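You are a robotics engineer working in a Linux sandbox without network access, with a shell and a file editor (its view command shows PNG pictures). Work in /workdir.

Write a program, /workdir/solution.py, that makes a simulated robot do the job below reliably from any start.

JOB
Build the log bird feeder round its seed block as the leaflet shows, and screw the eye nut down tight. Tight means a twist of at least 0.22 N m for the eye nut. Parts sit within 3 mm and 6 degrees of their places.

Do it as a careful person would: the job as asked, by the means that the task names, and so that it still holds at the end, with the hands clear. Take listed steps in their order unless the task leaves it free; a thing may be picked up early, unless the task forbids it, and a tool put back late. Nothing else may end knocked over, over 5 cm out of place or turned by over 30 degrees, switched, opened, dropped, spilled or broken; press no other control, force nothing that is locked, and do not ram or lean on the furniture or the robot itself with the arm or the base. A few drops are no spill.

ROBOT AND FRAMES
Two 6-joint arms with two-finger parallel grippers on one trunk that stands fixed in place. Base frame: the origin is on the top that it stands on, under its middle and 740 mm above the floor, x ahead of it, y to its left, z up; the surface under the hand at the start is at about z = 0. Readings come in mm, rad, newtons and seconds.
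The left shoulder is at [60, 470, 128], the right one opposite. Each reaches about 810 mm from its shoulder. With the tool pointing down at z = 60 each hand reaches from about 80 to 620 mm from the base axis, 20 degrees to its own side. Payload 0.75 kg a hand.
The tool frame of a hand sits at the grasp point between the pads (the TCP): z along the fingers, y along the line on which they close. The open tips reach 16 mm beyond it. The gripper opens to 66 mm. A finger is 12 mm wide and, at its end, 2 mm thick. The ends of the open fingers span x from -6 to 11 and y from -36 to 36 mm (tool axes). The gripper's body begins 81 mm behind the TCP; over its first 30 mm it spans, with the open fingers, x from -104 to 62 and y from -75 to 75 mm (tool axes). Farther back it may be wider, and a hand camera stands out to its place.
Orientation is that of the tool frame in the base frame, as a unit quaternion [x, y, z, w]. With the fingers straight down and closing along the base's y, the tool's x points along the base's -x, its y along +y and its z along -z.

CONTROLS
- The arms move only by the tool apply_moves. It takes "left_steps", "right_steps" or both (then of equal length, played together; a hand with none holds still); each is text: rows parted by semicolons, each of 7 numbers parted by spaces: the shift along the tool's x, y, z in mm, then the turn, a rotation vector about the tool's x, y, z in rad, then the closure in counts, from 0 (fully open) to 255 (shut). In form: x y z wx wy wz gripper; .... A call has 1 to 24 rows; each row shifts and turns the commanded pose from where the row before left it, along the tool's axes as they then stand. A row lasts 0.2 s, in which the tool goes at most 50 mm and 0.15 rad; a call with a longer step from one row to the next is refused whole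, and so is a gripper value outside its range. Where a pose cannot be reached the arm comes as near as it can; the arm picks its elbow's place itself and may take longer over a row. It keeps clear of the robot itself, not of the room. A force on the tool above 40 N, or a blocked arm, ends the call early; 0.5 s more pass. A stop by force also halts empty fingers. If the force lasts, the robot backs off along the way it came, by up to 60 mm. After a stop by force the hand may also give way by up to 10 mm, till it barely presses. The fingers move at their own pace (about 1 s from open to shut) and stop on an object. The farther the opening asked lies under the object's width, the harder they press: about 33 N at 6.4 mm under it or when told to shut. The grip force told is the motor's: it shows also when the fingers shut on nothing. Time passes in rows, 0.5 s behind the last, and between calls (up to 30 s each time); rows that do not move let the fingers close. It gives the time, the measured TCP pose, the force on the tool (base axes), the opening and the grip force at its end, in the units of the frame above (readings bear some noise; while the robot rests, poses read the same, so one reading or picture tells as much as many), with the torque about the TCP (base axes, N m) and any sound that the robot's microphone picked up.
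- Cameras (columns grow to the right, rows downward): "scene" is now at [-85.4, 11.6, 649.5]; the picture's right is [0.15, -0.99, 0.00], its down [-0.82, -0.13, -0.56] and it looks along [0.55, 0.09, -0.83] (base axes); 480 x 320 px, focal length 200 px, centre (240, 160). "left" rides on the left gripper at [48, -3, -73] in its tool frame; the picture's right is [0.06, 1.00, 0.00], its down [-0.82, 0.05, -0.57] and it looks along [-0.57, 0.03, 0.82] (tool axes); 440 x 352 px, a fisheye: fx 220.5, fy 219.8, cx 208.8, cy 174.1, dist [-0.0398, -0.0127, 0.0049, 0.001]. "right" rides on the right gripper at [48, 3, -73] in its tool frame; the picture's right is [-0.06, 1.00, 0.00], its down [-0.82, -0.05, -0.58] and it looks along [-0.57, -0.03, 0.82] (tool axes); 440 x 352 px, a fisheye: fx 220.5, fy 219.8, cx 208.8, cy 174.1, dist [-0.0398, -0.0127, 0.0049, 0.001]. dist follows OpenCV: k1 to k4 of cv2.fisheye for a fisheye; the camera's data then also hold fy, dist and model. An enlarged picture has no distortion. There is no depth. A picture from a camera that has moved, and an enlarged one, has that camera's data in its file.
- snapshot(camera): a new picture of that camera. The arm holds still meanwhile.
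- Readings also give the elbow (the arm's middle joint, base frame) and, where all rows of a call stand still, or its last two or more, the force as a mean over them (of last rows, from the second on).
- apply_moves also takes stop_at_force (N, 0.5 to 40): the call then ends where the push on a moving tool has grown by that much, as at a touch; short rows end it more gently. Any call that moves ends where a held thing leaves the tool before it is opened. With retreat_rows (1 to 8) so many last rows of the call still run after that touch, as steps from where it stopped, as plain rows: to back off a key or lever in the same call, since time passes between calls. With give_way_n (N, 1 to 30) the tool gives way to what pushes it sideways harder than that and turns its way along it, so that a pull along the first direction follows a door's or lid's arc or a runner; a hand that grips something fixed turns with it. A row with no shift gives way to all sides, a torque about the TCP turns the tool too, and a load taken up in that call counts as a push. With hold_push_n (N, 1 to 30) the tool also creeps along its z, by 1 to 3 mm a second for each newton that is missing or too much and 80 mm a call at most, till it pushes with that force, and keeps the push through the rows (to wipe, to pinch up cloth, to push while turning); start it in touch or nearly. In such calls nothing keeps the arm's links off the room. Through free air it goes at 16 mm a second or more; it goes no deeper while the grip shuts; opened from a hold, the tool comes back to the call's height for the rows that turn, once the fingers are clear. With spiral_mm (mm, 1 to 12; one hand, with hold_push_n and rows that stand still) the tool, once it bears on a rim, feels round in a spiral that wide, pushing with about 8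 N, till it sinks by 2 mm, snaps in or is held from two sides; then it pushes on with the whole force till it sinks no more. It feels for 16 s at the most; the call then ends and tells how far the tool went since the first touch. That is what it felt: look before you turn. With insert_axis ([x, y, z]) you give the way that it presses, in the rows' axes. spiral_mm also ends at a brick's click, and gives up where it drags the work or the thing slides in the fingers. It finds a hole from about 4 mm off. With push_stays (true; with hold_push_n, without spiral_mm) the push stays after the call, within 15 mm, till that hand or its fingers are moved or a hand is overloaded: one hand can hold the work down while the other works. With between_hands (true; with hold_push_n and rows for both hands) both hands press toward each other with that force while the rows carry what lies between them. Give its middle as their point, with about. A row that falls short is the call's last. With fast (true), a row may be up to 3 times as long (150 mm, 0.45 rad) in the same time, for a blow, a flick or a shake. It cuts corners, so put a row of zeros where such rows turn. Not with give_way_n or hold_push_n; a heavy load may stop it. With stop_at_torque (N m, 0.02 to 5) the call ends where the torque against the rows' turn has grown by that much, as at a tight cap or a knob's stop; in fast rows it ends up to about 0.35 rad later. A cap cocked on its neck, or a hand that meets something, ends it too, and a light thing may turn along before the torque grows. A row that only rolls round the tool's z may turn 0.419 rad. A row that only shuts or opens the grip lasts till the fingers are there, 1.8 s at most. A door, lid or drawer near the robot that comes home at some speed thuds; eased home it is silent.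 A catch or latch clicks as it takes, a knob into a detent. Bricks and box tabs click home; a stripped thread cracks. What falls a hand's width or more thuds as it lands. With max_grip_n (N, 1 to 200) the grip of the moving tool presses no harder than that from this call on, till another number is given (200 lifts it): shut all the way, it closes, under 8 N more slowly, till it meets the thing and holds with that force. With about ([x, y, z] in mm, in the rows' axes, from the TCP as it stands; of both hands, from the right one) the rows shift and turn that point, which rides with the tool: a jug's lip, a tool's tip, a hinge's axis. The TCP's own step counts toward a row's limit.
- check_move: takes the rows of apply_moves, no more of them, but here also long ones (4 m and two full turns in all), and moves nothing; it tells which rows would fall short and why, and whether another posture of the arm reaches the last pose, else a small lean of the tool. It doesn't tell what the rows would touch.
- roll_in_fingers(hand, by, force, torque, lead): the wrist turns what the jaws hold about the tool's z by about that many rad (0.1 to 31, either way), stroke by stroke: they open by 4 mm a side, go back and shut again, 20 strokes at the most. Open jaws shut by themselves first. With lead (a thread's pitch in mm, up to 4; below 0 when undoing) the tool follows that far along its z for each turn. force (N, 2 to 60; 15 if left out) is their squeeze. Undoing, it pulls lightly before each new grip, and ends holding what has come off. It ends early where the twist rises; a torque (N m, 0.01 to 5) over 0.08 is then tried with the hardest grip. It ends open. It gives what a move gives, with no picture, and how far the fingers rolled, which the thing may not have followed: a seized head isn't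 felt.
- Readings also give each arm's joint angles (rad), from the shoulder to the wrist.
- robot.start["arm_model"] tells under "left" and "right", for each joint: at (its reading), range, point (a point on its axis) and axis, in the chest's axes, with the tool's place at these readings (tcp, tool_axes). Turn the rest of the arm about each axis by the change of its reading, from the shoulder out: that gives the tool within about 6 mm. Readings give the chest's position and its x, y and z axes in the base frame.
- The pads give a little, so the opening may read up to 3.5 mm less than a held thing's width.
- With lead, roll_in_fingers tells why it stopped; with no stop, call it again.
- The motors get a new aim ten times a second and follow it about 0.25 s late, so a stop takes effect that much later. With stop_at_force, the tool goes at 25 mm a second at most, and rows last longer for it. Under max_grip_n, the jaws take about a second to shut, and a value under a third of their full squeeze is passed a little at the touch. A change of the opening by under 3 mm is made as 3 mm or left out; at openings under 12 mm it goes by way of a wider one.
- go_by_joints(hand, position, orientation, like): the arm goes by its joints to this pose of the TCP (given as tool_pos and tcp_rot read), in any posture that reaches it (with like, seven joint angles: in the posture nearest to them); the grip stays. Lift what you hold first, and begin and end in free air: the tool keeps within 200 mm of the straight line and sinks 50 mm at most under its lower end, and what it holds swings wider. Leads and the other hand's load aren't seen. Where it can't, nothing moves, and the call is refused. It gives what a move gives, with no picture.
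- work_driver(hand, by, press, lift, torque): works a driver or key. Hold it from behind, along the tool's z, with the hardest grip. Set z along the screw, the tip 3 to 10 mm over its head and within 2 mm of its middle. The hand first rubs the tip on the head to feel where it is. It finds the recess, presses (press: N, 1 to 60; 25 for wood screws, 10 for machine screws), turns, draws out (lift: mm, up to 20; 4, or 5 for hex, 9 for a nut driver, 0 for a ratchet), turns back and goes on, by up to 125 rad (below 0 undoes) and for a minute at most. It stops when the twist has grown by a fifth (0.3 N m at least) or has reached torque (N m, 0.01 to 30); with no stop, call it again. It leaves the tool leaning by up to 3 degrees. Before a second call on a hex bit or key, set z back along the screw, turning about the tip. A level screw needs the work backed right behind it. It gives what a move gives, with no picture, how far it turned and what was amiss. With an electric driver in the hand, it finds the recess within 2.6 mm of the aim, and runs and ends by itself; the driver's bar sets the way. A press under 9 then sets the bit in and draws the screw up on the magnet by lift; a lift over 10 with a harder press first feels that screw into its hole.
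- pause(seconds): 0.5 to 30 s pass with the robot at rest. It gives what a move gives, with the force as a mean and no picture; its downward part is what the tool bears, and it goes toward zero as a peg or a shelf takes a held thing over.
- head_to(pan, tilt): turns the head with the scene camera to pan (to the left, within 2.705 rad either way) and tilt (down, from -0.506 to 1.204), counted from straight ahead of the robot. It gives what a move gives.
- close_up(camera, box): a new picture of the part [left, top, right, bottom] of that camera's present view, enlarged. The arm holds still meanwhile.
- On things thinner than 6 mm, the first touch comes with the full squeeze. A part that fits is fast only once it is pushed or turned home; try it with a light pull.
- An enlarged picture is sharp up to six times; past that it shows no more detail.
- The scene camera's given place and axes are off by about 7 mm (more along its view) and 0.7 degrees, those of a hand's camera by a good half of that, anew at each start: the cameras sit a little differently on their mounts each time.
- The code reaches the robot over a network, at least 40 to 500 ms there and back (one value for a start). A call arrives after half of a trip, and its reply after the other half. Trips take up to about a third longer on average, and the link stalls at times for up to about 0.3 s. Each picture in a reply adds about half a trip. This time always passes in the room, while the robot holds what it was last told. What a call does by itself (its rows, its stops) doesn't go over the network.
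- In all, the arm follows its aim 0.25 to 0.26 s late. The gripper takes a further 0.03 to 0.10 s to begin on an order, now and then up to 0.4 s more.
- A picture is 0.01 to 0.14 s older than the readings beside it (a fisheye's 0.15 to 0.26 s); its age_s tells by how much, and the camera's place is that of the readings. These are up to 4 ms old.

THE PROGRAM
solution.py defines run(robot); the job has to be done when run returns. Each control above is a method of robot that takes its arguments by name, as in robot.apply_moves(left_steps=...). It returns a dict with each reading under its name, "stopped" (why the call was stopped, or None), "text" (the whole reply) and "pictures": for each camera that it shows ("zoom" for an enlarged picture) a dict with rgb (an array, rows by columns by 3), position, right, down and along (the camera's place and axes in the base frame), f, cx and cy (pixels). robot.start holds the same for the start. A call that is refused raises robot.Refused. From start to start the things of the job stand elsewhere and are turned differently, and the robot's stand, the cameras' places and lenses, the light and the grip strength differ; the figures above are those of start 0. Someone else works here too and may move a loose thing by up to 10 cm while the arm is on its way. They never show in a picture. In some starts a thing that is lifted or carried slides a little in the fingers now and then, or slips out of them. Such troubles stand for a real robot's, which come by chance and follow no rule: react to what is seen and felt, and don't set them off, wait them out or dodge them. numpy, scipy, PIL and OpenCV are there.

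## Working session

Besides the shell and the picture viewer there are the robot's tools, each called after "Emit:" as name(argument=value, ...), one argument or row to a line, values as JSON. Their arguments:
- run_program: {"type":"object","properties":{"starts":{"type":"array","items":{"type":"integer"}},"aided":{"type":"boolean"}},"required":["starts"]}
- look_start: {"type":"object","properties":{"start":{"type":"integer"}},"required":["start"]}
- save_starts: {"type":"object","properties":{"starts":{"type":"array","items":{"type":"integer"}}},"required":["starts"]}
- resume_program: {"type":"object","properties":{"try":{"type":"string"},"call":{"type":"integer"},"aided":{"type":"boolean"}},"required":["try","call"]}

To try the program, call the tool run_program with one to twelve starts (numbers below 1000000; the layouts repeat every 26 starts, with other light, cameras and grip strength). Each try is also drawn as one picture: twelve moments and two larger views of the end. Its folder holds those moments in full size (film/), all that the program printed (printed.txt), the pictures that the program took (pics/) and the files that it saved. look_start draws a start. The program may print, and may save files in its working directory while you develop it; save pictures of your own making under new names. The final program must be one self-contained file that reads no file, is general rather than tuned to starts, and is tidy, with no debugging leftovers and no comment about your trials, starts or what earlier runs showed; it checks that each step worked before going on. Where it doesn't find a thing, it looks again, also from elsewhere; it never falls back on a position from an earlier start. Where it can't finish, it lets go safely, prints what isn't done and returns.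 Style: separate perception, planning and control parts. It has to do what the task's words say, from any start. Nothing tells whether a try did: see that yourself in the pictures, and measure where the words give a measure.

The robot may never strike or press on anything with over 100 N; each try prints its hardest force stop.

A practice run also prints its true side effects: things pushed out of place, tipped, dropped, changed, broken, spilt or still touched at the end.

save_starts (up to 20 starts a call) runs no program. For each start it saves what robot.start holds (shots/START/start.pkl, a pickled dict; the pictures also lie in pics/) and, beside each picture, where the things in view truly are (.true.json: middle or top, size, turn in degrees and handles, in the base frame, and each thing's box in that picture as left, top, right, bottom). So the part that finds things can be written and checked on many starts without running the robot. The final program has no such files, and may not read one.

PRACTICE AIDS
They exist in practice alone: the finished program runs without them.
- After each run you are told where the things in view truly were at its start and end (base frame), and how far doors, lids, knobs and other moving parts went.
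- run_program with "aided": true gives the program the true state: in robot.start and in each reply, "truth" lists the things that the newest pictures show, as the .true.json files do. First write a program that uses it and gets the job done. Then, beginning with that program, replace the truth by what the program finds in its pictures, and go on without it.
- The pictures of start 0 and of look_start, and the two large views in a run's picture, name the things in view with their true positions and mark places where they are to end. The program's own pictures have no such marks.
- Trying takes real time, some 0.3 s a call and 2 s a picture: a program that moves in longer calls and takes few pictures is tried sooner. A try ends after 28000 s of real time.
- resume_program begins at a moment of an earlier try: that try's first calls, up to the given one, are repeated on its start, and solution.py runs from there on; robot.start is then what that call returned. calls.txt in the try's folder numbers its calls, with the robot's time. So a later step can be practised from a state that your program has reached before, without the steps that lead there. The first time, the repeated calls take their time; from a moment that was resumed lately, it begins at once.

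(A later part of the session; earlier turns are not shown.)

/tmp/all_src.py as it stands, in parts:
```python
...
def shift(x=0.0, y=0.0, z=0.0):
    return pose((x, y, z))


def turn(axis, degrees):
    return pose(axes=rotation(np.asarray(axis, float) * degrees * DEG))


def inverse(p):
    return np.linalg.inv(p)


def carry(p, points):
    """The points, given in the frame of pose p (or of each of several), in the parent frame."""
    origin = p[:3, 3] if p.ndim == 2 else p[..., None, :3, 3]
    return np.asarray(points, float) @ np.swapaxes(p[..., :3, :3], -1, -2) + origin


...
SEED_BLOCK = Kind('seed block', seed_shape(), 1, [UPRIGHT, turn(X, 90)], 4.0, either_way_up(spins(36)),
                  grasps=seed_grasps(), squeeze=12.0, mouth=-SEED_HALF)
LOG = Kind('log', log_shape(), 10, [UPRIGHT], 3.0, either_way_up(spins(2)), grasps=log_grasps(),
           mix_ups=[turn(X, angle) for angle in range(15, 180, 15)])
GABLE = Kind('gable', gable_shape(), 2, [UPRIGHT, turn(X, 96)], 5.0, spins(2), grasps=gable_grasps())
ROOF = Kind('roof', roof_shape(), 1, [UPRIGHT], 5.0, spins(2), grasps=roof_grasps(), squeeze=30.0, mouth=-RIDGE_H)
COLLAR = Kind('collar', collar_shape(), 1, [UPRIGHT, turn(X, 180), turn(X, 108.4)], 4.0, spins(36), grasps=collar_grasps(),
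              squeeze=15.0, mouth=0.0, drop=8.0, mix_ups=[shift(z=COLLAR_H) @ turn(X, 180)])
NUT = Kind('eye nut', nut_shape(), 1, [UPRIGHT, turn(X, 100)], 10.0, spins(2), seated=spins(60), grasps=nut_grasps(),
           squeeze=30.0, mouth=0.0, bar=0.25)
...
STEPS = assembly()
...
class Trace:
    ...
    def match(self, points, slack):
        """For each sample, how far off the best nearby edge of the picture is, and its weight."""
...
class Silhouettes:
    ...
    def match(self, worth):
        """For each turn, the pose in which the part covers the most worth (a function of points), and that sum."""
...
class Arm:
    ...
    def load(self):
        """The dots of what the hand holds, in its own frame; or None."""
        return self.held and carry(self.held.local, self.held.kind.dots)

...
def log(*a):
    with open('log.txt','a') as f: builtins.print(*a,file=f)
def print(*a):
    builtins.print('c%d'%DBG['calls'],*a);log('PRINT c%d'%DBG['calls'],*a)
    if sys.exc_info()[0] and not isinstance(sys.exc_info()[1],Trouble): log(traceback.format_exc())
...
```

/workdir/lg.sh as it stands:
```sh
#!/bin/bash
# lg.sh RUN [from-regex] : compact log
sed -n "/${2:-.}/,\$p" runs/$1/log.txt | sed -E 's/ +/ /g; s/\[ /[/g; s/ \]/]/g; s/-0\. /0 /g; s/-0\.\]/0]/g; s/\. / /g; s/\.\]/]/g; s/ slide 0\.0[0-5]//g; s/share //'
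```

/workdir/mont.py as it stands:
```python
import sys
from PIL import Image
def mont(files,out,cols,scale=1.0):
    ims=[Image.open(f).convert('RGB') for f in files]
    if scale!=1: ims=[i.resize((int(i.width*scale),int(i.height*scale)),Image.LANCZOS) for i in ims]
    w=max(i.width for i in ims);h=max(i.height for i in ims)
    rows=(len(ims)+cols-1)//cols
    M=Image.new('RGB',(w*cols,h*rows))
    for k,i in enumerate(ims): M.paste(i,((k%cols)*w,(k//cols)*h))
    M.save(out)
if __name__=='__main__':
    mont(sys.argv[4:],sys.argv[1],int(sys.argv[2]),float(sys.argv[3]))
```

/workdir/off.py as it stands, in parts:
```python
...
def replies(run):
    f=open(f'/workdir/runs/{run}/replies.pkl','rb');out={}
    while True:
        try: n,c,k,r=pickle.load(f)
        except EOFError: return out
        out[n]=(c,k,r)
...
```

```bash
cd /workdir && ./lg.sh 045_start123 'CP 122' | cut -c1-260 | sed -n '1,24p'; echo ...;  ./lg.sh 045_start123 'CP 256' | cut -c1-260 | sed -n '1,28p'
```

```text
CP 122 stage 13 try 1 t 206 real 326
take log cost 3.2 right [513.2 -371.1 26.2 -89.3 0 1.1] [513.4 -402.6 32.7 91.6 -39 178.6] w 22.0
 L26 c126 r 0.87/1578 0.93/454 hand [-1.1 2.1 -0.7 0.2 0.2 0.2] tgt [-0.4 0 0 0.3 1.2 -0.2] fl [0 0 0] Terr [1.3 0 0.1] yaw 0 tilt 0/0
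 grip right 20.7 18.3
 L27 c133 r 0.71/1933 0.72/565 hand [-1 0.1 -1.3 0.2 -0.2 0.2] held [0.3 -0.2 -0.6 0.3 -0.3 0.2] fl [-0.2 0.3 0] Terr [0.6 -0.8 1.1] yaw 1 tilt 0/0
 L28 c135 r 0.67/1802 0.53/576 hand [0.1 -0.2 0.6 0.1 0 0] held [-0.7 0 -1.1 0.1 -2.5 0] fl [-0.4 -0.4 0.2] Terr [0 -1.4 0.9] yaw 1 tilt 3/0
 misfit align [[0.8, -1.5, 1.9], [0.4, -1.5, 5.9]]
 L29 c140 r 0.68/1834 0.57/590 hand [-0.4 0 -0.4 0 0 0] held [-2.8 0 -1.8 0.1 2 0.2] fl [0.6 0 0] Terr [0.7 -5.4 -0.3] yaw -0 tilt 2/2 slide 0.06[0 0.2 4.2 0 0 0] BEST [0.1 -0.5 -0.3 0.9 0.3 0] 0.58
 misfit align [[-0.6, -3.5, 7.5], [-0.8, -3.4, 4.0]]
 L30 c144 r 0.67/1926 0.58/581 hand [0.1 -0.2 -0.2 0 0 0] held [0.6 0 0.5 0.1 -0.2 0.1] fl [-0.6 0.1 0] Terr [0.2 -4.6 0.7] yaw -0 tilt 0/0
 misfit align [[0.9, 0.4, 9.5], [0.6, 0.3, 9.8]]
 misfit lay [[2.8, 2.1, 4.4], [1.9, 2.0, 2.6]]
 L31 c149 r 0.65/1862 0.55/595 hand [0.2 0.1 1.1 0.1 -0.1 0] held [-1.2 0 -0.6 0.1 -0.2 0.3] fl [-0.1 -0.2 0.1] Terr [0.5 -6 -0.4] yaw -0 tilt 1/1 slide 0.06[-2.1 12.2 -3.7 11.8 2 0] BEST [0 -0.1 -0.1 0 0.1 0] 0.54
 misfit align [[-0.7, -0.9, 4.5], [-1.3, -1.1, 4.7]]
 L32 c151 r 0.69/1907 0.59/594 hand [-0.1 -0.1 -0.6 0 0 0] held [0.2 0 0.1 0 -0.5 0] fl [0.1 0.1 -0.1] Terr [0.9 -5.3 0.6] yaw 0 tilt 1/1
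 misfit align [[-0.8, -0.4, 6.2], [-0.4, -0.3, 7.1]]
 misfit lay [[1.4, 1.7, 4.6], [0.6, 1.6, 3.3]]
 L33 c156 r 0.68/1900 0.58/595 hand [0.1 0 -0.2 0 0 0] held [-0.1 0 0 0 -0.4 0] fl [-0.1 0 0] Terr [0.3 -5.2 0.5] yaw -0 tilt 1/1
 misfit align [[0.8, -0.2, 7.1], [0.8, -0.2, 7.9]]
 misfit lay [[2.5, 0.3, 3.6], [1.5, 0.1, 2.6]]
 L34 c162 r 0.71/2279 0.73/467 hand [-0.2 0.3 -0.1 0 0 0.1] tgt [0.5 -1.1 1.6 4.2 -1 -1.3] fl [0.6 0.1 -0.3] Terr [0.3 -7 -1.4] yaw 0 tilt 4/10
 judged log True 0.73 [-1 0.4 1.6 -1.7 -3.9 -1] SEAT Terr [0.5 -6 -3] yaw 1 tilt 0/10
CP 162 stage 12 try 1 t 263 real 389
take log cost 2.9 right [557.1 -370.6 26.2 -89.1 0 0.7] [556.2 -401.2 33.6 97.5 -31.4 167.4] w 22.0
...
CP 256 stage 9 try 1 t 430 real 551
take log cost 2.7 right [555.5 -218.2 26.2 -89.5 0.1 1] [555.6 -249.7 32.6 91.3 -39.1 178.7] w 22.0
 L54 c261 r 0.87/1932 0.95/450 hand [0 0.3 -0.3 0.1 0.1 -0.1] tgt [-0.4 -0.3 -0.2 0.2 1.7 0.2] fl [0.4 -0.9 0.2] Terr [0.1 0.1 -1.1] yaw 0 tilt 1/0
 grip right 20.9 19.0
 L55 c268 r 0.64/2040 0.69/562 hand [1.2 0.9 0.6 -0.2 0.2 0] held [0.4 0.1 -0.4 0.1 0.1 0.3] fl [-1.1 1.8 -0.7] Terr [0.9 -0.3 0.6] yaw 1 tilt 1/0
 L56 c270 r 0.59/2035 0.66/562 hand [-0.2 0.5 -0.1 -0.1 -0.1 0] held [0 0 0 0.2 0.1 0.1] fl [0.6 -0.2 0.4] Terr [0.3 -0.5 0.3] yaw 1 tilt 1/1
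 misfit align [[-0.9, -0.5, 7.2], [-1.3, -0.5, 7.5]]
 L57 c273 r 0.57/2034 0.67/563 hand [-0.4 -0.1 -0.7 -0.1 0.1 0] held [0 0 0 0.1 0 0.1] fl [0.3 0.1 0.1] Terr [0.5 -0.4 1.1] yaw 0 tilt 0/1
 misfit align [[-1.0, 0.6, 7.1], [-1.0, 0.6, 7.1]]
 misfit lay [[0.0, 2.8, 6.5], [-0.1, 2.8, 4.2]]
 L58 c278 r 0.57/2030 0.65/564 hand [0 0 0.2 0 -0.1 0] held [0.3 0 -0.3 0.4 -0.6 0.3] fl [-0.2 0.3 0.1] Terr [-0.1 -1.3 0.3] yaw 1 tilt 1/0
 misfit align [[-0.4, 0.7, 6.0], [-0.7, 0.7, 6.6]]
 L59 c281 r 0.56/2030 0.60/563 hand [0 0.1 0 0 0 0] held [-0.3 -0.1 0.2 0.4 -0.2 0.3] fl [-0.1 -0.1 0] Terr [0.4 -0.7 -0.4] yaw -0 tilt 1/0
 misfit align [[-0.0, 0.3, 6.4], [-0.0, 0.3, 6.8]]
 misfit lay [[-0.0, 0.6, 6.2], [-0.7, 0.5, 5.7]]
 L60 c286 r 0.59/2038 0.64/563 hand [0.2 -0.1 0.5 0 -0.1 0] held [0.2 0 -0.1 0.1 -0.4 0.2] fl [-0.2 0 -0.1] Terr [-0.5 -0.4 0.4] yaw 1 tilt 1/1
 misfit align [[0.2, -1.4, 8.0], [-0.1, -1.4, 8.8]]
 L61 c289 r 0.57/2044 0.60/563 hand [0 0.1 0.2 0 -0.1 0] held [0.1 0 -0.1 0.1 0.1 0.1] fl [0.1 0.1 -0.2] Terr [0 -0.1 0.1] yaw 0 tilt 0/1
 misfit align [[-0.7, -0.2, 7.1], [-0.2, -0.1, 7.2]]
 misfit lay [[0.8, 2.5, 6.2], [0.4, 2.4, 4.6]]
 L62 c295 r 0.62/2355 0.62/439 hand [0 -0.4 -0.1 0.1 0 0] tgt [-1.1 2.3 0.7 -1.6 0.1 -0.8] fl [-0.1 0 -0.5] Terr [-0.6 -0.2 -5.3] yaw 1 tilt 2/2
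 judged log False 0.62 [2.9 0.6 0.7 0.4 1.6 -0.3] SEAT Terr [0.4 -3 -6] yaw 1 tilt 0/2
CP 295 stage 8 try 1 t 488 real 648
check log
 L63 c299 l 0.65/3474 0.79/475 hand [0.1 -0.7 0.1 0 -0.1 0] tgt [-0.2 1.1 3.7 -1.4 0.8 -0.3] fl [0.6 -0.4 0.6] Terr [-0.3 -2 -2.3] yaw 0 tilt 2/2
 judged log False 0.79 [1.1 0.6 3.7 1 1.2 -0.8] SEAT Terr [0.4 -3 -6] yaw 1 tilt 0/2
 L64 c302 l 0.67/3594 0.78/423 hand [-0.6 -0.9 0.3 -0.1 0.1 0] tgt [-0.4 0.9 2.4 -2 0.7 -0.7] fl [0.5 -0.2 0.1] Terr [-0.5 -2 -3.6] yaw 0 tilt 2/2
 judged log True 0.78 [1.1 0.8 2.4 1 1.9 -0.8] SEAT Terr [0.5 -3 -6] yaw 1 tilt 0/2
```

```bash
cd /workdir && python3 mont.py m.png 2 1.0 runs/045_start123/L027_0.jpg runs/045_start123/L029_0.jpg runs/045_start123/L033_0.jpg runs/045_start123/L034_0.jpg
```

```text
(no output)
```

View /workdir/m.png

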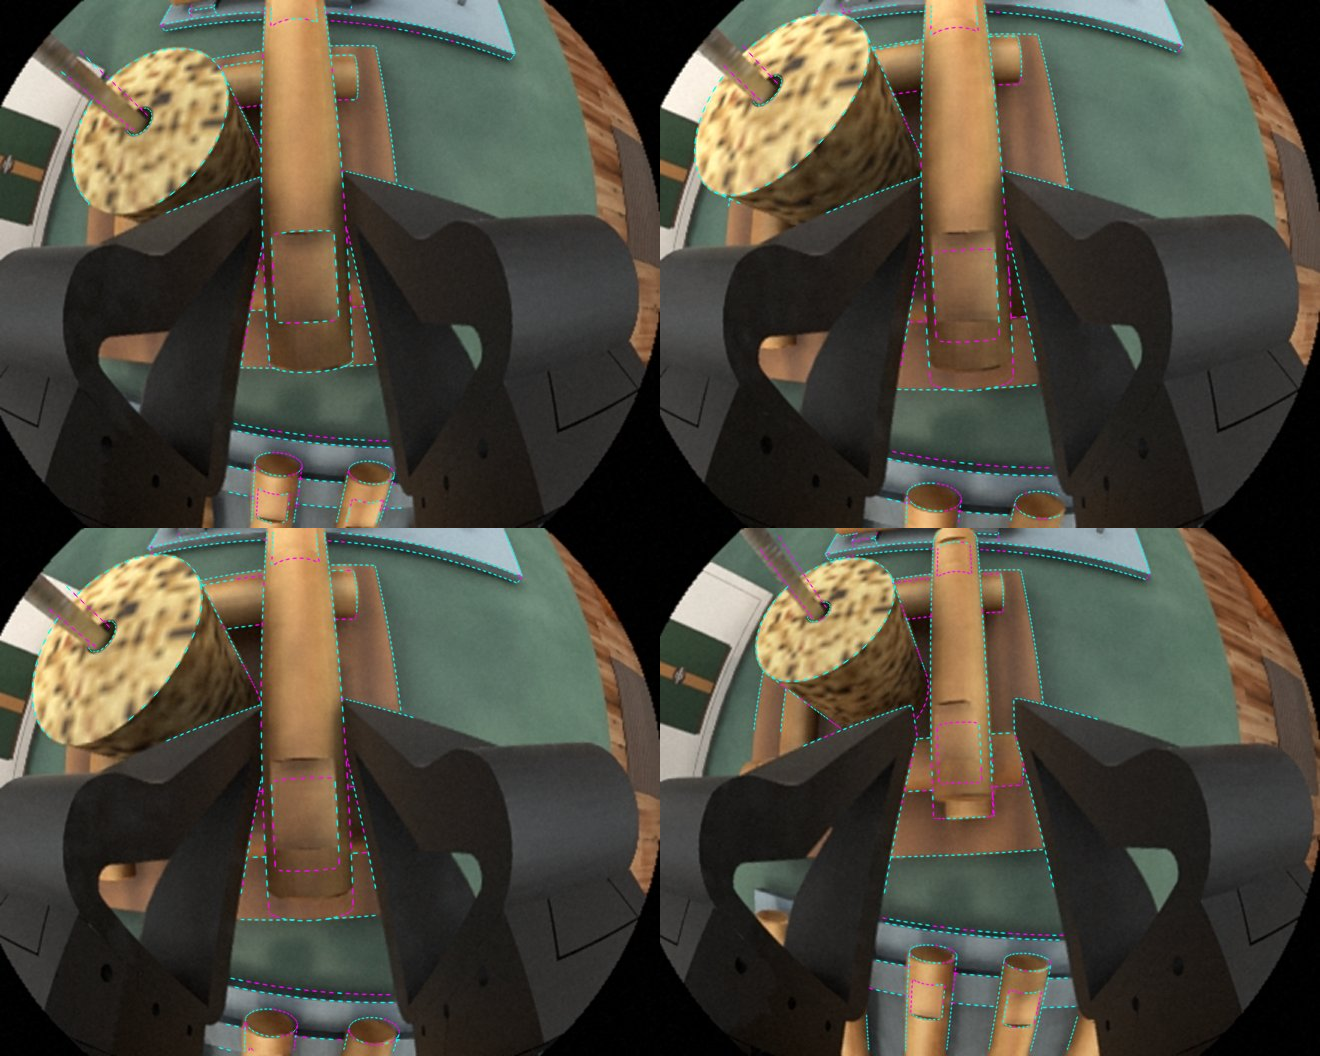

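```bash
cd /workdir && cat > t54.py <<'E'
"""per laid log/gable: vision error at last align, feel, judge, true seat error"""
import re,glob,sys,numpy as np
num=lambda s:np.array(re.findall(r'-?\d+\.?\d*',s),float)
rows=[]
for f in sorted(glob.glob('/workdir/runs/04[245]_*/log.txt')):
    run=f.split('/')[3];terr=None;feel=[];L=None
    if run in('045_start114','045_start124'): continue
    for l in open(f):
        if l.startswith('take'): feel=[]
        m=re.match(r'  L(\d+) .*held.*Terr \[(.*?)\]',l)
        if m: L,terr=int(m[1]),num(m[2])
        if 'misfit lay' in l: feel.append(num(l.split('lay')[1]).reshape(2,3))
        m=re.match(r'    judged (log|gable) (\w+) (\S+) \[(.*?)\] SEAT Terr \[(.*?)\].*tilt \S+/(\S+)',l)
        if m and feel:
            rows.append((run,L,m[1],terr,[x[:,2].round(1).tolist() for x in feel],m[2],num(m[4]),num(m[5]),m[6]));feel=[]
print(len(rows))
if __name__=='__main__':
  for r in rows:
    if np.linalg.norm(r[3][:2])>2.5 or len(r[4])>1 or r[5]!='True' or np.abs(r[7]).max()>2.4: print(*r)
  F=np.array([np.mean(r[4][-1]) for r in rows if abs(r[7][2])<1.5 and r[2]=='log']);print('feel ok',np.percentile(F,[1,10,50,90,99]))
  J=np.array([r[6] for r in rows if abs(r[7][2])<1.5]);print('judge sd',J.std(axis=0).round(2),J.mean(axis=0).round(2))
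E
python3 t54.py | sed -E 's/ +/ /g; s/\[ /[/g; s/ \]/]/g' | cut -c1-200
```

```text
268
042_start101 34 log [-0.2 -0.2 1.2] [[1.3, 2.1], [0.5, 1.4]] True [1.1 -0.6 0.9 0.7 0.1 -0.] [-0. -0. 0.] 0
042_start101 46 log [0.8 -4.4 2.] [[-0.8, -0.4]] True [-0.3 0. 0.6 -0.1 1.9 -0.1] [1. -0.2 0.] 0
042_start101 70 log [0.9 1.2 1.6] [[1.1, -0.0]] False [1.7 -2.5 0.3 0.1 -0.8 0.2] [-2. -1. -0.] 0
042_start101 97 log [-1.3 0.2 -0.6] [[2.2, 1.5], [1.6, 1.2], [2.6, 2.1]] True [2.1 0.3 0.1 -0.1 -0.1 0.9] [-2. -2. 0.] 0
042_start80 39 log [0.8 -0.7 0.2] [[1.9, 0.6], [1.4, 0.1]] True [-1.2 0. 0. 1. 0.2 -0.1] [1. -1.4 0.] 0
042_start85 31 log [1.2 0. 0.3] [[1.9, 1.7], [-3.1, -3.5]] True [0.4 -0.1 0. -0.2 -0.9 -0.7] [1. -0. 0.] 0
042_start85 52 log [-1.1 -0. 0.5] [[-0.9, 1.0]] True [-0.6 0. 0.6 0.1 0.1 0.2] [-3. -1. -0.] 0
042_start85 61 log [2.7 -0.9 -0.2] [[-1.5, -2.0]] True [-1.6 1.7 -0.3 -1.1 0.9 0.5] [-0. -2. 0.] 0
042_start85 83 gable [-1.8 -0.1 0.6] [[4.5, 4.8], [0.5, 1.2]] True [0.4 -0.2 0.8 0.2 -2.1 0.2] [-2. -0. -0.5] 0
042_start86 19 log [2.6 0.6 0.6] [[0.1, 0.9]] True [0.2 -0.6 -0.3 0.6 -0.7 0.2] [0. -0. 0.] 0
042_start86 78 gable [-2.1 4.1 0.1] [[3.2, 3.4], [-0.5, 0.0]] True [0.1 0.4 0.7 -0.2 1.4 0.2] [-0.9 4. -0.5] 0
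042_start87 77 gable [-1.2 -0.4 0.2] [[1.5, 1.4], [3.0, 3.5], [1.0, 1.3]] True [-1.6 -0.9 0.9 0.4 -0. -0.2] [1. -2.8 0.5] 0
042_start89 90 log [0.1 -0.4 -0.6] [[4.0, 4.6], [0.6, 0.6]] True [0.5 -0.7 0.2 0.2 -0.4 0.1] [1.6 0.1 -0.] 0
042_start91 51 log [-0.1 -1.2 0.7] [[1.2, 1.4], [0.3, -0.1]] False [0.6 0.3 2.7 2.5 -0.6 -0.7] [1.3 -2. 0.] 0
042_start95 69 log [-1.2 -1.8 0.1] [[1.0, 0.1]] True [-0.2 0.3 0.3 -0.6 0.7 1.1] [-2.6 -2. 0.] 0
042_start95 73 gable [-2.5 -0.3 0.] [[-0.6, 0.0]] True [0.3 0.7 0. 0.7 -0. -0.5] [-2. -0.4 0.5] 0
044_start101 21 log [0. -0.5 0.4] [[0.6, 2.1], [-0.4, 0.7]] True [-0. 0.3 0.8 1.2 0.6 0.4] [0. -0. 0.] 0
044_start101 41 log [0.6 0.1 0.4] [[1.9, 1.1], [0.3, -0.3]] True [0.5 -1.4 1.1 -0.3 0.7 -0.6] [-1. -1. -0.] 0
044_start101 55 log [-3. -0.5 0.5] [[-0.0, 0.9]] True [-0.9 0.5 1. 0.5 0.5 -0.4] [-2. 1. -0.] 180
044_start101 80 log [-1. 2.1 -1.] [[-1.0, -1.7]] True [0.2 0.1 -0.4 -0.4 1.2 0.4] [-3. 1.1 0.] 180
044_start101 91 gable [0.1 0.5 0.3] [[1.9, 2.7], [1.3, 2.5], [1.2, 1.9]] True [-1. -0.5 1.2 -0.2 -1.9 0.2] [-0. 2. -1.5] 2
044_start101 97 gable [-0.9 1.5 -1.3] [[-1.6, -0.5]] True [-0.5 -0.9 -0.7 -0.2 -0. -0.1] [-2. 3. 0.5] 0
044_start107 37 log [1.1 -4.3 1.1] [[4.0, 2.2], [4.2, 3.2], [4.0, 3.4]] False [0.6 1.3 3.7 -1.1 -1.6 0.] [2. -5.8 -3.] 10
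044_start107 90 log [0.1 1.7 0.7] [[5.0, 5.7], [-0.5, -0.1]] True [1.6 -0.6 0.4 0.1 3.1 -0.1] [-1.2 -1. -0.] 180
044_start108 86 gable [-0.8 -1.7 0.7] [[5.0, 5.5], [8.6, 8.7], [9.6, 10.4]] True [-0.6 0.4 0.3 -0.1 0.7 0.1] [0.5 -1.6 0.5] 0
044_start110 48 log [-2. 0.3 0.7] [[0.3, 1.4]] True [0.8 -0.6 0.6 0.4 -0.4 -0.2] [-2.5 0.7 0.] 180
044_start110 62 log [-0.8 -0.5 -1.5] [[-1.6, -2.6]] True [-1.4 1.1 -1.7 1.9 0.7 0.] [-2.7 -2.5 0.] 0
044_start110 78 log [-4.6 2. 0.8] [[1.4, 1.1], [-0.1, -0.9]] True [0.7 -0.1 1. 1.3 -1.8 0.1] [-3.5 1.7 0.] 180
044_start110 87 gable [-0.8 0.5 0.6] [[2.6, 3.3], [1.3, 2.3], [1.5, 3.1]] False [-1.4 1.2 3.9 -8.8 1.3 0.4] [-5.4 1.4 -0.5] 12
044_start86 80 gable [1.1 2.3 0.6] [[4.2, 4.3], [-0.5, -0.3]] True [-0.2 0.6 -0.3 0.1 0.3 -0.] [2. 1. 0.5] 0
044_start86 88 gable [0.8 -1. 2.4] [[1.3, 2.0], [1.1, 1.6], [1.2, 2.1]] True [-1. 0.6 1.1 0. -0.6 0.2] [1. 1. 0.5] 0
044_start87 65 gable [-0.1 -0.7 0.3] [[0.8, 1.4]] True [1.5 1.1 0.7 -0.1 0.2 -0.2] [1. -2.8 0.5] 0
044_start91 78 log [-1.9 2. 0.6] [[-4.1, -3.4]] True [1. 0.6 0.1 -0.3 1.2 0.2] [-1.3 1. 0.] 0
044_start91 85 gable [0.6 1.7 -0.3] [[4.7, 5.5], [-0.4, 0.2]] True [-0.1 -0.1 -0.7 0.5 -0.1 0.2] [0.9 1.4 0.5] 0
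045_start116 69 log [0.2 -0.8 0.3] [[2.1, 1.3], [1.0, -0.3]] True [-1.2 0.5 -0.1 -0.4 0.2 0.8] [0. -1. -0.] 0
045_start118 25 log [0. 0.7 0.5] [[2.8, 1.1], [1.1, 0.3]] True [0.8 -0.4 -0.3 0.2 1.2 -0.2] [0.6 -0.2 -0.] 0
045_start118 51 log [-2.5 -0.2 1.5] [[-0.5, -1.1]] True [-0.1 0. 0.5 0.2 1.3 -0.7] [-2.6 1.2 -0.] 180
045_start118 77 log [-2.2 0.5 -0.2] [[-1.7, -1.1]] True [1. -0.4 -0.5 -0.1 1.6 -0.1] [-2.6 -0.8 -0.] 180
045_start119 50 log [0.7 -0.4 -0.2] [[2.5, 1.8], [0.8, -0.2]] True [0.2 -0.3 0.4 1.8 -0.6 -0.4] [0.2 -0.4 -0.] 0
045_start122 20 log [-1.8 1.3 0.7] [[0.6, 2.2], [-0.9, 0.3]] True [-0.1 0.3 0.7 0.2 -0.3 -0.2] [-0.2 1. 0.] 0
045_start122 56 log [1.8 -0.2 1.4] [[2.5, 2.3], [1.7, 1.3], [1.0, 0.4]] True [-0.9 1. 0.5 0.5 0.6 0.6] [-1.2 -1. 0.] 0
045_start122 64 log [-0. -1.2 -0.] [[1.3, 0.5]] True [-0.1 -1.1 -1.2 -0.9 -0.3 -0.2] [-2.8 -1. 0.] 180
045_start122 80 log [-0.8 -0.7 -0.4] [[-1.2, -0.1]] True [-0.6 0.5 -0.1 0.1 -0.1 -0.4] [-2. -2.8 0.] 0
045_start122 87 log [-0.7 -2.2 -0.1] [[-0.2, -0.0]] True [-1.6 -0.3 -0.6 -0.8 0.4 0.9] [-0.2 -3. 0.] 0
045_start122 96 log [-3.8 -1.1 1.6] [[0.8, 1.1]] True [0.4 0.4 1.1 1.1 -1.6 0.] [-4.8 -0. 0.] 180
045_start122 108 gable [-0.7 -0. 0.3] [[1.3, 2.2], [1.3, 2.3], [0.2, 1.6]] True [-0.6 0.7 0.4 -0.1 0.8 0.] [-1. -0.2 0.5] 0
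045_start123 33 log [0.3 -5.2 0.5] [[4.4, 2.6], [4.6, 3.3], [3.6, 2.6]] True [-1. 0.4 1.6 -1.7 -3.9 -1.] [0.5 -6. -3.] 10
045_start123 43 log [-2. -0.3 0.9] [[0.5, 1.2]] False [1.3 0.4 3.3 -3.7 1.6 0.3] [-1. -1.6 -3.] 3
045_start123 52 log [-0.3 -0.6 -0.6] [[0.1, 1.0]] True [1.9 -1.3 0.5 -1.7 0.6 0.1] [-1. -2.5 -3.] 4
045_start123 61 log [0. -0.1 0.1] [[6.5, 4.2], [6.2, 5.7], [6.2, 4.6]] False [2.9 0.6 0.7 0.4 1.6 -0.3] [0.4 -3. -6.] 2
045_start123 69 log [-0.5 -0. -3.1] [[-2.2, -2.4]] False [-0.5 1.1 -2.6 -1.2 -0.7 -0.2] [0.6 -0. 0.] 3
045_start123 75 log [1.1 -0.5 -0.1] [[1.2, 0.5]] True [1.8 -0.1 0.7 -0.8 -0.1 0.4] [0. -2.5 -3.] 3
045_start123 80 log [-0.8 -0.6 -2.7] [[-0.6, -1.2]] True [0.8 0.1 -0.5 -2.7 0.8 -0.4] [0.1 -1.4 -3.] 3
045_start123 88 gable [1.8 2.5 1.5] [[6.9, 8.1], [6.6, 7.9], [5.1, 7.0]] False [-1.4 0.8 4.4 -0.9 2.8 -0.3] [2.4 3.1 -5.5] 3
045_start123 100 gable [4.4 4.4 2.3] [[4.8, 6.8], [5.6, 7.4], [5.0, 6.4]] False [-2. 1.9 3.4 -1.8 2.4 -0.4] [4.3 5.2 -3.5] 2
045_start123 112 gable [5.7 4.5 0.5] [[3.1, 4.1], [1.4, 2.4], [1.1, 2.2]] False [-1.8 1.5 3.1 -1.1 0.5 -0.1] [4.2 6.2 -2.5] 2
045_start123 129 gable [-0.1 -0.3 0.4] [[6.1, 4.4], [5.4, 3.3], [4.3, 2.5]] False [-3.3 -2. -0.5 -1.5 0.8 1.3] [-87.4 -10.4 -3.] 2
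feel ok [-2.7935 -1.385 -0.2 0.85 1.15]
judge sd [0.77 0.78 0.66 0.89 0.78 0.4] [-0.01 -0.02 0.05 0.01 0.07 -0.02]
```

```bash
cd /workdir && ls runs/045_start122 | grep -vE "^(L|look|cp|S|expl|surv)"; cat > final.py <<'E'
"""final.py RUN...: last true pose of each seat's part relative to the floor (from aided replies)"""
import sys,pickle,numpy as np,re
from dev import *
NAME={'notched log':LOG,'gable':GABLE,'seed block':SEED_BLOCK,'feeder roof':ROOF,'copper collar':COLLAR,'eye nut':NUT}
def errors(truth):
    f=[t for t in truth if t['name']=='feeder floor']
    if not f: return {}
    F=shift(*f[0]['centre'][:2])@turn(Z,f[0]['yaw']%180);out={}
    for t in truth:
        k=NAME.get(t['name'])
        if not k: continue
        p=carry(inverse(F),np.array(t['centre'],float))
        for i,(kind,seats) in enumerate(STEPS):
            for j,s in enumerate(seats):
                e=p-carry(s,kind.centre)
                if kind is NUT: e[2]=p[2]-219
                if kind is k and np.linalg.norm(e)<9: out[i,j]=(s[:3,:3].T@e,t.get('tilt'))
    return out
if __name__=='__main__':
  for run in sys.argv[1:]:
    f=open(f'/workdir/runs/{run}/replies.pkl','rb');H={}
    while True:
        try: n,c,k,r=pickle.load(f)
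        except EOFError: break
        if 'truth' in r:
            for key,v in errors(r['truth']).items(): H.setdefault(key,[]).append(v)
    out=[]
    for key in sorted(H):
        e=np.mean([v[0] for v in H[key][-25:]],axis=0);out.append('%.1f'%np.linalg.norm(e)+('(%.0f,%.0f,%.0f)'%tuple(e) if np.linalg.norm(e)>2.2 else ''))
    print(run[1:3],run[9:],*out)
E
python3 final.py $(cd runs; ls -d 04[245]_* | grep -vE "114|124")
```

```text
calls.txt
film
film.png
log.txt
pics
printed.txt
replies.pkl
solution.py
42 101 1.5 1.6 1.3 1.3 1.6 2.4(-2,-1,0) 2.0 2.2 2.0 1.2 0.8 1.4 1.4 2.2(-2,-0,-1) 1.5
42 80 1.7 1.2 0.4 1.3 1.6 1.3 0.3 0.9 0.7 0.8 0.6 0.7 0.7 1.5 0.8
42 85 1.9 1.2 1.0 2.0 1.9 2.3(-2,-1,0) 2.6(-2,-1,0) 3.1(1,-3,0) 3.3(0,-3,0) 2.9(-3,-0,-0) 3.8(-4,-1,0) 3.8(1,-3,-1) 4.2(-0,-4,-1) 1.3 0.5
42 86 2.3(1,2,1) 1.2 0.8 1.6 1.0 2.4(-2,1,0) 1.3 3.0(-2,-2,0) 2.7(-2,-2,0) 3.0(-2,2,0) 2.2 2.5(-2,-1,-1) 2.1 2.5(-1,2,-1) 1.1
42 87 1.1 1.3 0.2 1.0 1.3 1.8 0.2 1.0 1.3 0.8 0.2 0.6 1.9 1.7 0.5
42 89 0.9 1.3 0.5 1.1 0.6 2.0 0.5 1.2 1.0 1.1 1.1 1.1 1.4 1.8 0.6
42 91 0.8 0.6 0.7 1.1 1.0 1.7 1.5 2.0 2.0 0.7 1.5 1.2 0.6 1.2 1.1 6.4(-0,0,6)
42 95 1.5 0.6 1.4 2.0 2.1 2.8(-2,-2,0) 2.6(-2,-1,0) 2.0 2.1 2.8(-3,-1,-1) 1.7 2.1 2.7(2,-2,-1) 1.7 1.1
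44 101 2.3(-1,2,0) 1.0 1.0 1.4 2.2(-2,-1,0) 2.8(-2,2,0) 2.0 2.2(-1,-2,0) 3.6(-3,-2,0) 2.8(-2,2,0) 2.8(-2,2,0) 2.7(-2,-1,1) 3.6(-3,-2,-1) 2.2(-0,2,1)
44 104 0.5 0.6 0.9 1.5 1.3 2.0 1.4 1.6 1.3 1.1 1.4 1.1 0.9 1.3 0.8
44 107 1.5 0.8 0.6 1.3 1.3 1.8 1.5 1.4 1.4 1.4 1.2 0.9 1.1 1.6 1.0
44 108 1.7 1.1 1.2 1.0 0.8 1.1 1.3 1.1 0.8 0.6 0.9 1.5 0.4 1.3 0.9
44 110 1.9 0.7 1.0 1.4 1.5 1.9 1.5 1.4 1.4 0.7 1.2 1.4 1.3 1.3 0.7
44 86 2.1 0.7 0.8 1.6 1.4 2.1 2.0 2.6(3,-1,0) 2.6(3,-0,0) 2.0 2.4(-0,-2,0) 1.8 1.7 1.9 0.6
44 87 2.2 1.1 0.8 1.0 0.5 0.9 1.4 0.7 1.7 0.6 1.5 1.7 2.0 1.4 0.6
44 91 1.5 0.4 1.4 0.4 0.6 1.6 0.4 1.4 0.6 2.0 2.1 1.7 1.7 1.4 1.1
45 116 1.3 0.8 1.0 1.4 0.9 0.7 0.2 0.2 1.2 0.9 1.0 1.2 0.9 1.1 0.6
45 118 0.7 0.8 0.7 1.5 1.1 1.9 1.2 1.5 1.5 1.5 1.6 1.7 1.2 1.7 0.3
45 119 1.9 1.2 1.1 1.4 0.9 1.4 0.4 0.3 0.9 1.1 1.1 0.6 2.4(2,-0,-1) 1.6 0.5
45 120 2.0 0.6 0.5 1.1 1.3 1.8 0.9 1.9 1.4 1.0 1.5 0.7 0.9 1.4 0.8
45 122 1.9 0.8 0.5 1.4 1.3 2.2 1.5 1.4 1.4 1.3 0.6 0.6 0.8 1.3 0.5
45 123 1.5 0.4 1.1 1.6 1.1 2.8(1,2,1) 2.7(0,3,1) 5.1(-4,1,3) 0.6 2.8(1,2,1) 1.8 5.0(-4,2,2) 6.9(-1,1,7)
```

```bash
cd /workdir && cat > t55.py <<'E'
from final import *
for run in sys.argv[1:]:
    cps={int(l.split()[1]):l.split()[3] for l in open(f'/workdir/runs/{run}/log.txt') if l.startswith('CP')}
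    f=open(f'/workdir/runs/{run}/replies.pkl','rb');H={};print(run);k0=0
    while True:
        try: n,c,k,r=pickle.load(f)
        except EOFError: break
        if 'truth' in r:
            for (i,j),v in errors(r['truth']).items(): H[i,j]=STEPS[i][1][j][:3,:3]@v[0]
        if n in cps:
            k0+=cps[n]=='0'
            if k0<2 or k0%6==0: print('%4d s%2s'%(n,cps[n]),' | '.join(' '.join('%2d,%2d'%tuple(np.round(H[i,j][:2])) if (i,j) in H else '  -  ' for j in range(len(STEPS[i][1]))) for i in range(1,8)))
E
python3 t55.py 042_start85 044_start101 044_start86 | grep -vE "s1[3-6]"
```

```text
042_start85
 214 s12  1, 0  0, 0 |   -    1, 0 |   -     -   |   -     -   |   -     -   |   -     -   |   -  
 238 s11  1,-1  1, 0 |  1,-1  2, 0 |   -     -   |  1, 5   -   |   -     -   |   -     -   |   -  
 261 s10  0,-1  0,-1 |  1,-1  1,-1 |   -    1,-1 |  1, 5   -   |   -    1, 4 |   -     -   |   -  
 288 s 9  0,-1  0,-1 |  1,-2  1,-2 |  1,-3  1,-1 |  1, 5   -   |  2, 1  1, 4 |   -     -   |   -  
 309 s 8  0,-1  0,-1 |  1,-2  1,-2 |  1,-2  1,-1 |  1,-2   -   |  2, 1  1, 4 |   -     -   |   -  
 329 s 7  0,-1  0,-1 |  1,-1  1,-1 |  1,-1  1, 0 |  1,-1  2, 0 |  2, 1  1, 4 |   -     -   |   -  
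 352 s 6  0,-1  0,-1 |  1,-2  1,-2 |  2,-2  2,-1 |  2,-2  3,-2 |  2, 1  2,-1 |   -     -   |   -  
 373 s 5  0,-1  0,-1 |  1,-2  1,-2 |  2,-2  2,-2 |  2,-3  2,-2 |  1,-2  2,-2 |   -     -   |   -  
 400 s 4  0,-1  0,-1 |  1,-2  1,-2 |  1,-2  1,-2 |  1,-3  0,-2 |  1,-2  0,-3 |   -   -1,-2 |   -  
 432 s 3  0,-1  0,-1 |  0,-2  1,-2 |  0,-2  0,-2 |  0,-3  0,-3 | -1,-2 -1,-4 |  0,-2 -2,-2 |   -  
 704 s 2  1,-1  1, 0 |  1,-1  2,-1 |  1,-2  1,-2 |  1,-3  1,-3 |  1,-2  1,-3 |  2,-2  1,-3 |  1, 2
 719 s 2  1,-1  1, 0 |  1,-1  2,-1 |  1,-2  1,-2 |  1,-3  1,-3 |  1,-2  1,-3 |  2,-2  1,-3 |  1, 2
 808 s 1  0,-1  0, 0 |  0,-2  1,-2 |  1,-3  1,-2 |  0,-3  0,-3 |  1,-3  1,-3 |  1,-3  1,-4 |  1, 2
 835 s 1  0,-1  0, 0 |  0,-2  1,-2 |  1,-3  1,-2 |  0,-3  0,-3 |  1,-3  1,-3 |  1,-3  1,-4 |  1, 2
 870 s 1  0,-1  0, 0 |  0,-2  1,-2 |  1,-3  1,-2 |  0,-3  0,-3 |  1,-3  1,-3 |  1,-3  1,-4 |  1, 2
 918 s 1  0,-1  0, 0 |  0,-2  1,-2 |  1,-3  1,-2 |  0,-3  0,-3 |  1,-3  1,-3 |  1,-3  1,-4 |  1, 2
 952 s 1  0,-1  0, 0 |  0,-2  1,-2 |  1,-3  1,-2 |  0,-3  0,-3 |  1,-3  1,-3 |  1,-3  1,-4 |  1, 2
 985 s 1  0,-1  0, 0 |  0,-2  1,-2 |  1,-3  1,-2 |  0,-3  0,-3 |  1,-3  1,-3 |  1,-3  1,-4 |  1, 2
1046 s 1  0,-1  0, 0 |  0,-2  1,-2 |  1,-3  1,-2 |  0,-3  0,-3 |  1,-3  1,-3 |  1,-3  1,-4 |  1, 2
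1147 s 0  1, 0  1,-1 |  2,-1  1,-1 |  1,-2  1,-2 |  2,-3  0,-3 |  1,-2  1,-4 |  3,-2  1,-3 |  2, 2
1251 s 0  0, 0  0,-1 |  1,-1  0,-1 |  0,-2  1,-2 |  1,-3  1,-3 |  0,-2  0,-4 |  2,-2  1,-3 |  1, 2
1379 s 0  1,-1  1,-1 |  1,-2  2,-2 |  1,-3  1,-2 |  1,-3  1,-3 |  1,-3  1,-4 |  2,-3  1,-4 |  2, 1
1493 s 0  1,-1  1,-1 |  0,-2  1,-1 |  0,-3  1,-2 |  1,-4  1,-3 |  0,-3  0,-4 |  1,-4  0,-5 |  0,-1
1617 s 0  1, 0  1,-1 |  2,-2  1,-2 |  1,-1  1,-2 |  1,-3  0,-3 |  1,-3  1,-4 |  2,-4  0,-4 |  1,-1
044_start101
 167 s12  1, 0 -1, 1 |  0, 0   -   |   -    0, 2 |   -     -   |   -     -   |   -     -   |   -  
 198 s11  1,-1  1, 0 |  1,-1  1,-1 |   -    0, 2 |   -     -   |   -     -   |   -     -   |   -  
 219 s10  1,-1  1,-1 |  2,-1  2,-2 |   -    1,-1 |   -     -   |   -     -   |   -     -   |   -  
 268 s 9  0,-1  0,-1 | -1,-1  0,-1 | -1,-2 -1, 0 |   -     -   |  4, 0   -   |   -     -   |   -  
 306 s 8  0,-1  0,-1 |  0,-1 -1,-1 |  0, 0  0, 0 |  0, 1   -   |  4, 0   -   |   -     -   |   -  
 327 s 7  0,-1  0,-1 |  0, 0 -2, 0 | -1, 0 -1, 1 |  0, 1 -2, 1 |  4, 0   -   |   -     -   |   -  
 352 s 6  0,-1  0,-1 |  1,-1 -1,-1 |  0, 0  0, 0 |  1, 0 -1, 0 |  4, 0  0,-1 |   -     -   |   -  
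 400 s 5  0,-1 -1,-1 |  0,-1 -2,-1 | -1,-2 -2,-1 | -1,-2 -2,-2 | -1,-3 -2,-1 |   -     -   |   -  
 454 s 4 -1,-1 -1,-1 |  0,-1 -2,-1 | -2,-3 -2,-1 |  0,-2 -2,-3 | -1,-3 -1,-1 | -2, 0   -   |   -  
 490 s 3 -1,-1 -1,-1 | -1,-2 -2,-1 | -2,-2 -2,-1 | -1,-3 -2,-2 | -2,-2 -2,-3 | -2, 0 -3,-2 |   -  
 681 s 2 -1, 0 -1, 0 | -1,-1 -2,-1 | -2,-2 -2, 0 | -1,-2 -3,-2 | -2,-2 -2,-2 | -2,-1 -3,-2 | -2, 0
 713 s 2 -1, 0 -1, 0 | -1,-1 -2,-1 | -2,-2 -2, 0 | -1,-2 -3,-2 | -2,-2 -2,-2 | -2,-1 -3,-2 | -2, 0
 852 s 2 -1, 0 -1, 0 | -1,-1 -2,-1 | -2,-2 -2, 0 | -1,-2 -3,-2 | -2,-2 -2,-2 | -2,-1 -3,-2 | -2, 0
 970 s 2 -1, 0 -1, 0 | -1,-1 -2,-1 | -2,-2 -2, 0 | -1,-2 -3,-2 | -2,-2 -2,-2 | -2,-1 -3,-2 | -2, 0
 992 s 2 -1, 0 -1, 0 | -1,-1 -2,-1 | -2,-2 -2, 0 | -1,-2 -3,-2 | -2,-2 -2,-2 | -2,-1 -3,-2 | -2, 0
1122 s 2 -1, 0 -1, 0 | -1,-1 -2,-1 | -2,-2 -2, 0 | -1,-2 -3,-2 | -2,-2 -2,-2 | -2,-1 -3,-2 | -2, 0
1264 s 2 -1, 0 -1, 0 | -1,-1 -2,-1 | -2,-2 -2, 0 | -1,-2 -3,-2 | -2,-2 -2,-2 | -2,-1 -3,-2 | -2, 0
1273 s 2 -1, 0 -1, 0 | -1,-1 -2,-1 | -2,-2 -2, 0 | -1,-2 -3,-2 | -2,-2 -2,-2 | -2,-1 -3,-2 | -2, 0
1393 s 2 -1, 0 -1, 0 | -1,-1 -2,-1 | -2,-2 -2, 0 | -1,-2 -3,-2 | -2,-2 -2,-2 | -2,-1 -3,-2 | -2, 0
1500 s 2 -1, 0 -1, 0 | -1,-1 -2,-1 | -2,-2 -2, 0 | -1,-2 -3,-2 | -2,-2 -2,-2 | -2,-1 -3,-2 | -2, 0
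1632 s 2 -1, 0 -1, 0 | -1,-1 -2,-1 | -2,-2 -2, 0 | -1,-2 -3,-2 | -2,-2 -2,-2 | -2,-1 -3,-2 | -2, 0
1741 s 2 -1, 0 -1, 0 | -1,-1 -2,-1 | -2,-2 -2, 0 | -1,-2 -3,-2 | -2,-2 -2,-2 | -2,-1 -3,-2 | -2, 0
044_start86
 189 s12  0, 0  0, 0 |  1, 0   -   |   -     -   |   -     -   |   -     -   |   -     -   |   -  
 207 s11  1,-1  1, 0 |  1, 0  1,-1 |   -     -   |   -     -   |   -     -   |   -     -   |   -  
 230 s10  1,-1  1,-1 |  1,-1  1,-2 |   -    2,-1 |   -     -   |   -   -1, 4 |   -     -   |   -  
 272 s 9  1,-1  0,-1 |  0,-1  1,-1 |  0,-2  2,-1 |   -     -   |   -   -1, 4 |   -     -   |   -  
 297 s 8  1,-1  1, 0 |  0,-1  1, 0 |  0,-1  2, 1 |  0, 1   -   |   -   -1, 4 |   -     -   |   -  
 316 s 7  1,-1  1, 0 |  1,-1  1, 0 |  1,-1  1, 1 |  1, 1  2, 0 |   -   -1, 4 |   -     -   |   -  
 335 s 6  1,-1  1, 0 |  0,-1  1, 0 |  1,-1  1, 1 |  0, 1  0, 1 |   -   -1, 1 |   -     -   |   -  
 376 s 5  1,-1  0,-1 |  0,-1  1,-1 |  0,-1  0, 1 | -1, 0  0, 0 |  0, 0 -1, 1 |   -     -   |   -  
 402 s 4  1,-1  0,-1 |  0,-1  1,-1 |  0,-1  0, 0 | -1, 0  0, 0 | -1, 1 -1, 1 | -1, 2   -   |   -  
 438 s 3  0,-1  0,-1 |  0,-1  1,-1 |  0,-1 -1, 0 | -2, 0 -1, 0 | -2,-1 -2, 1 | -2, 1 -1, 1 |   -  
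 481 s 2  0,-1  0,-1 |  0,-1  1,-1 |  0,-1 -1, 0 | -2, 0 -1, 0 | -2,-1 -2, 1 | -2, 1 -1, 1 | -1, 1
 550 s 1  0,-1  0,-1 |  0,-1  1,-1 |  0,-1 -1, 0 | -2, 0 -1, 0 | -2,-1 -2, 1 | -2, 1 -1, 1 | -1, 1
 611 s 0  0,-1  0,-1 |  0,-1  1,-1 |  0,-1 -1, 0 | -2, 0 -1, 0 | -2,-1 -2, 1 | -2, 1 -1, 1 | -1, 1
 688 s 0  0,-1  0,-1 |  0,-1  0,-1 | -1,-1 -1, 0 | -1, 0 -1, 0 | -2, 0 -2, 0 | -2, 1 -1, 0 | -1, 1
 793 s 0  1, 0  1, 0 |  2, 0  2, 0 |  3, 1  3, 0 |  3, 0  3, 0 |  3, 1  3, 0 |  2, 1  2, 1 |  2, 1
 911 s 0  1, 0  1,-1 |  1,-1  1,-1 |  2, 0  2,-1 |  3,-1  3,-1 |  2, 0  2, 0 |  2, 0  1, 1 |  2, 0
1033 s 0  0,-1  0,-1 |  1,-1  1,-1 |  2, 0  2,-1 |  2,-1  2,-1 |  2, 0  2,-1 |  1, 0  1, 0 |  1, 0
1151 s 0  1, 0  1,-1 |  2,-1  1,-1 |  2, 0  3,-1 |  3,-1  3,-1 |  2, 0  3,-1 |  2, 0  2, 0 |  2, 0
```

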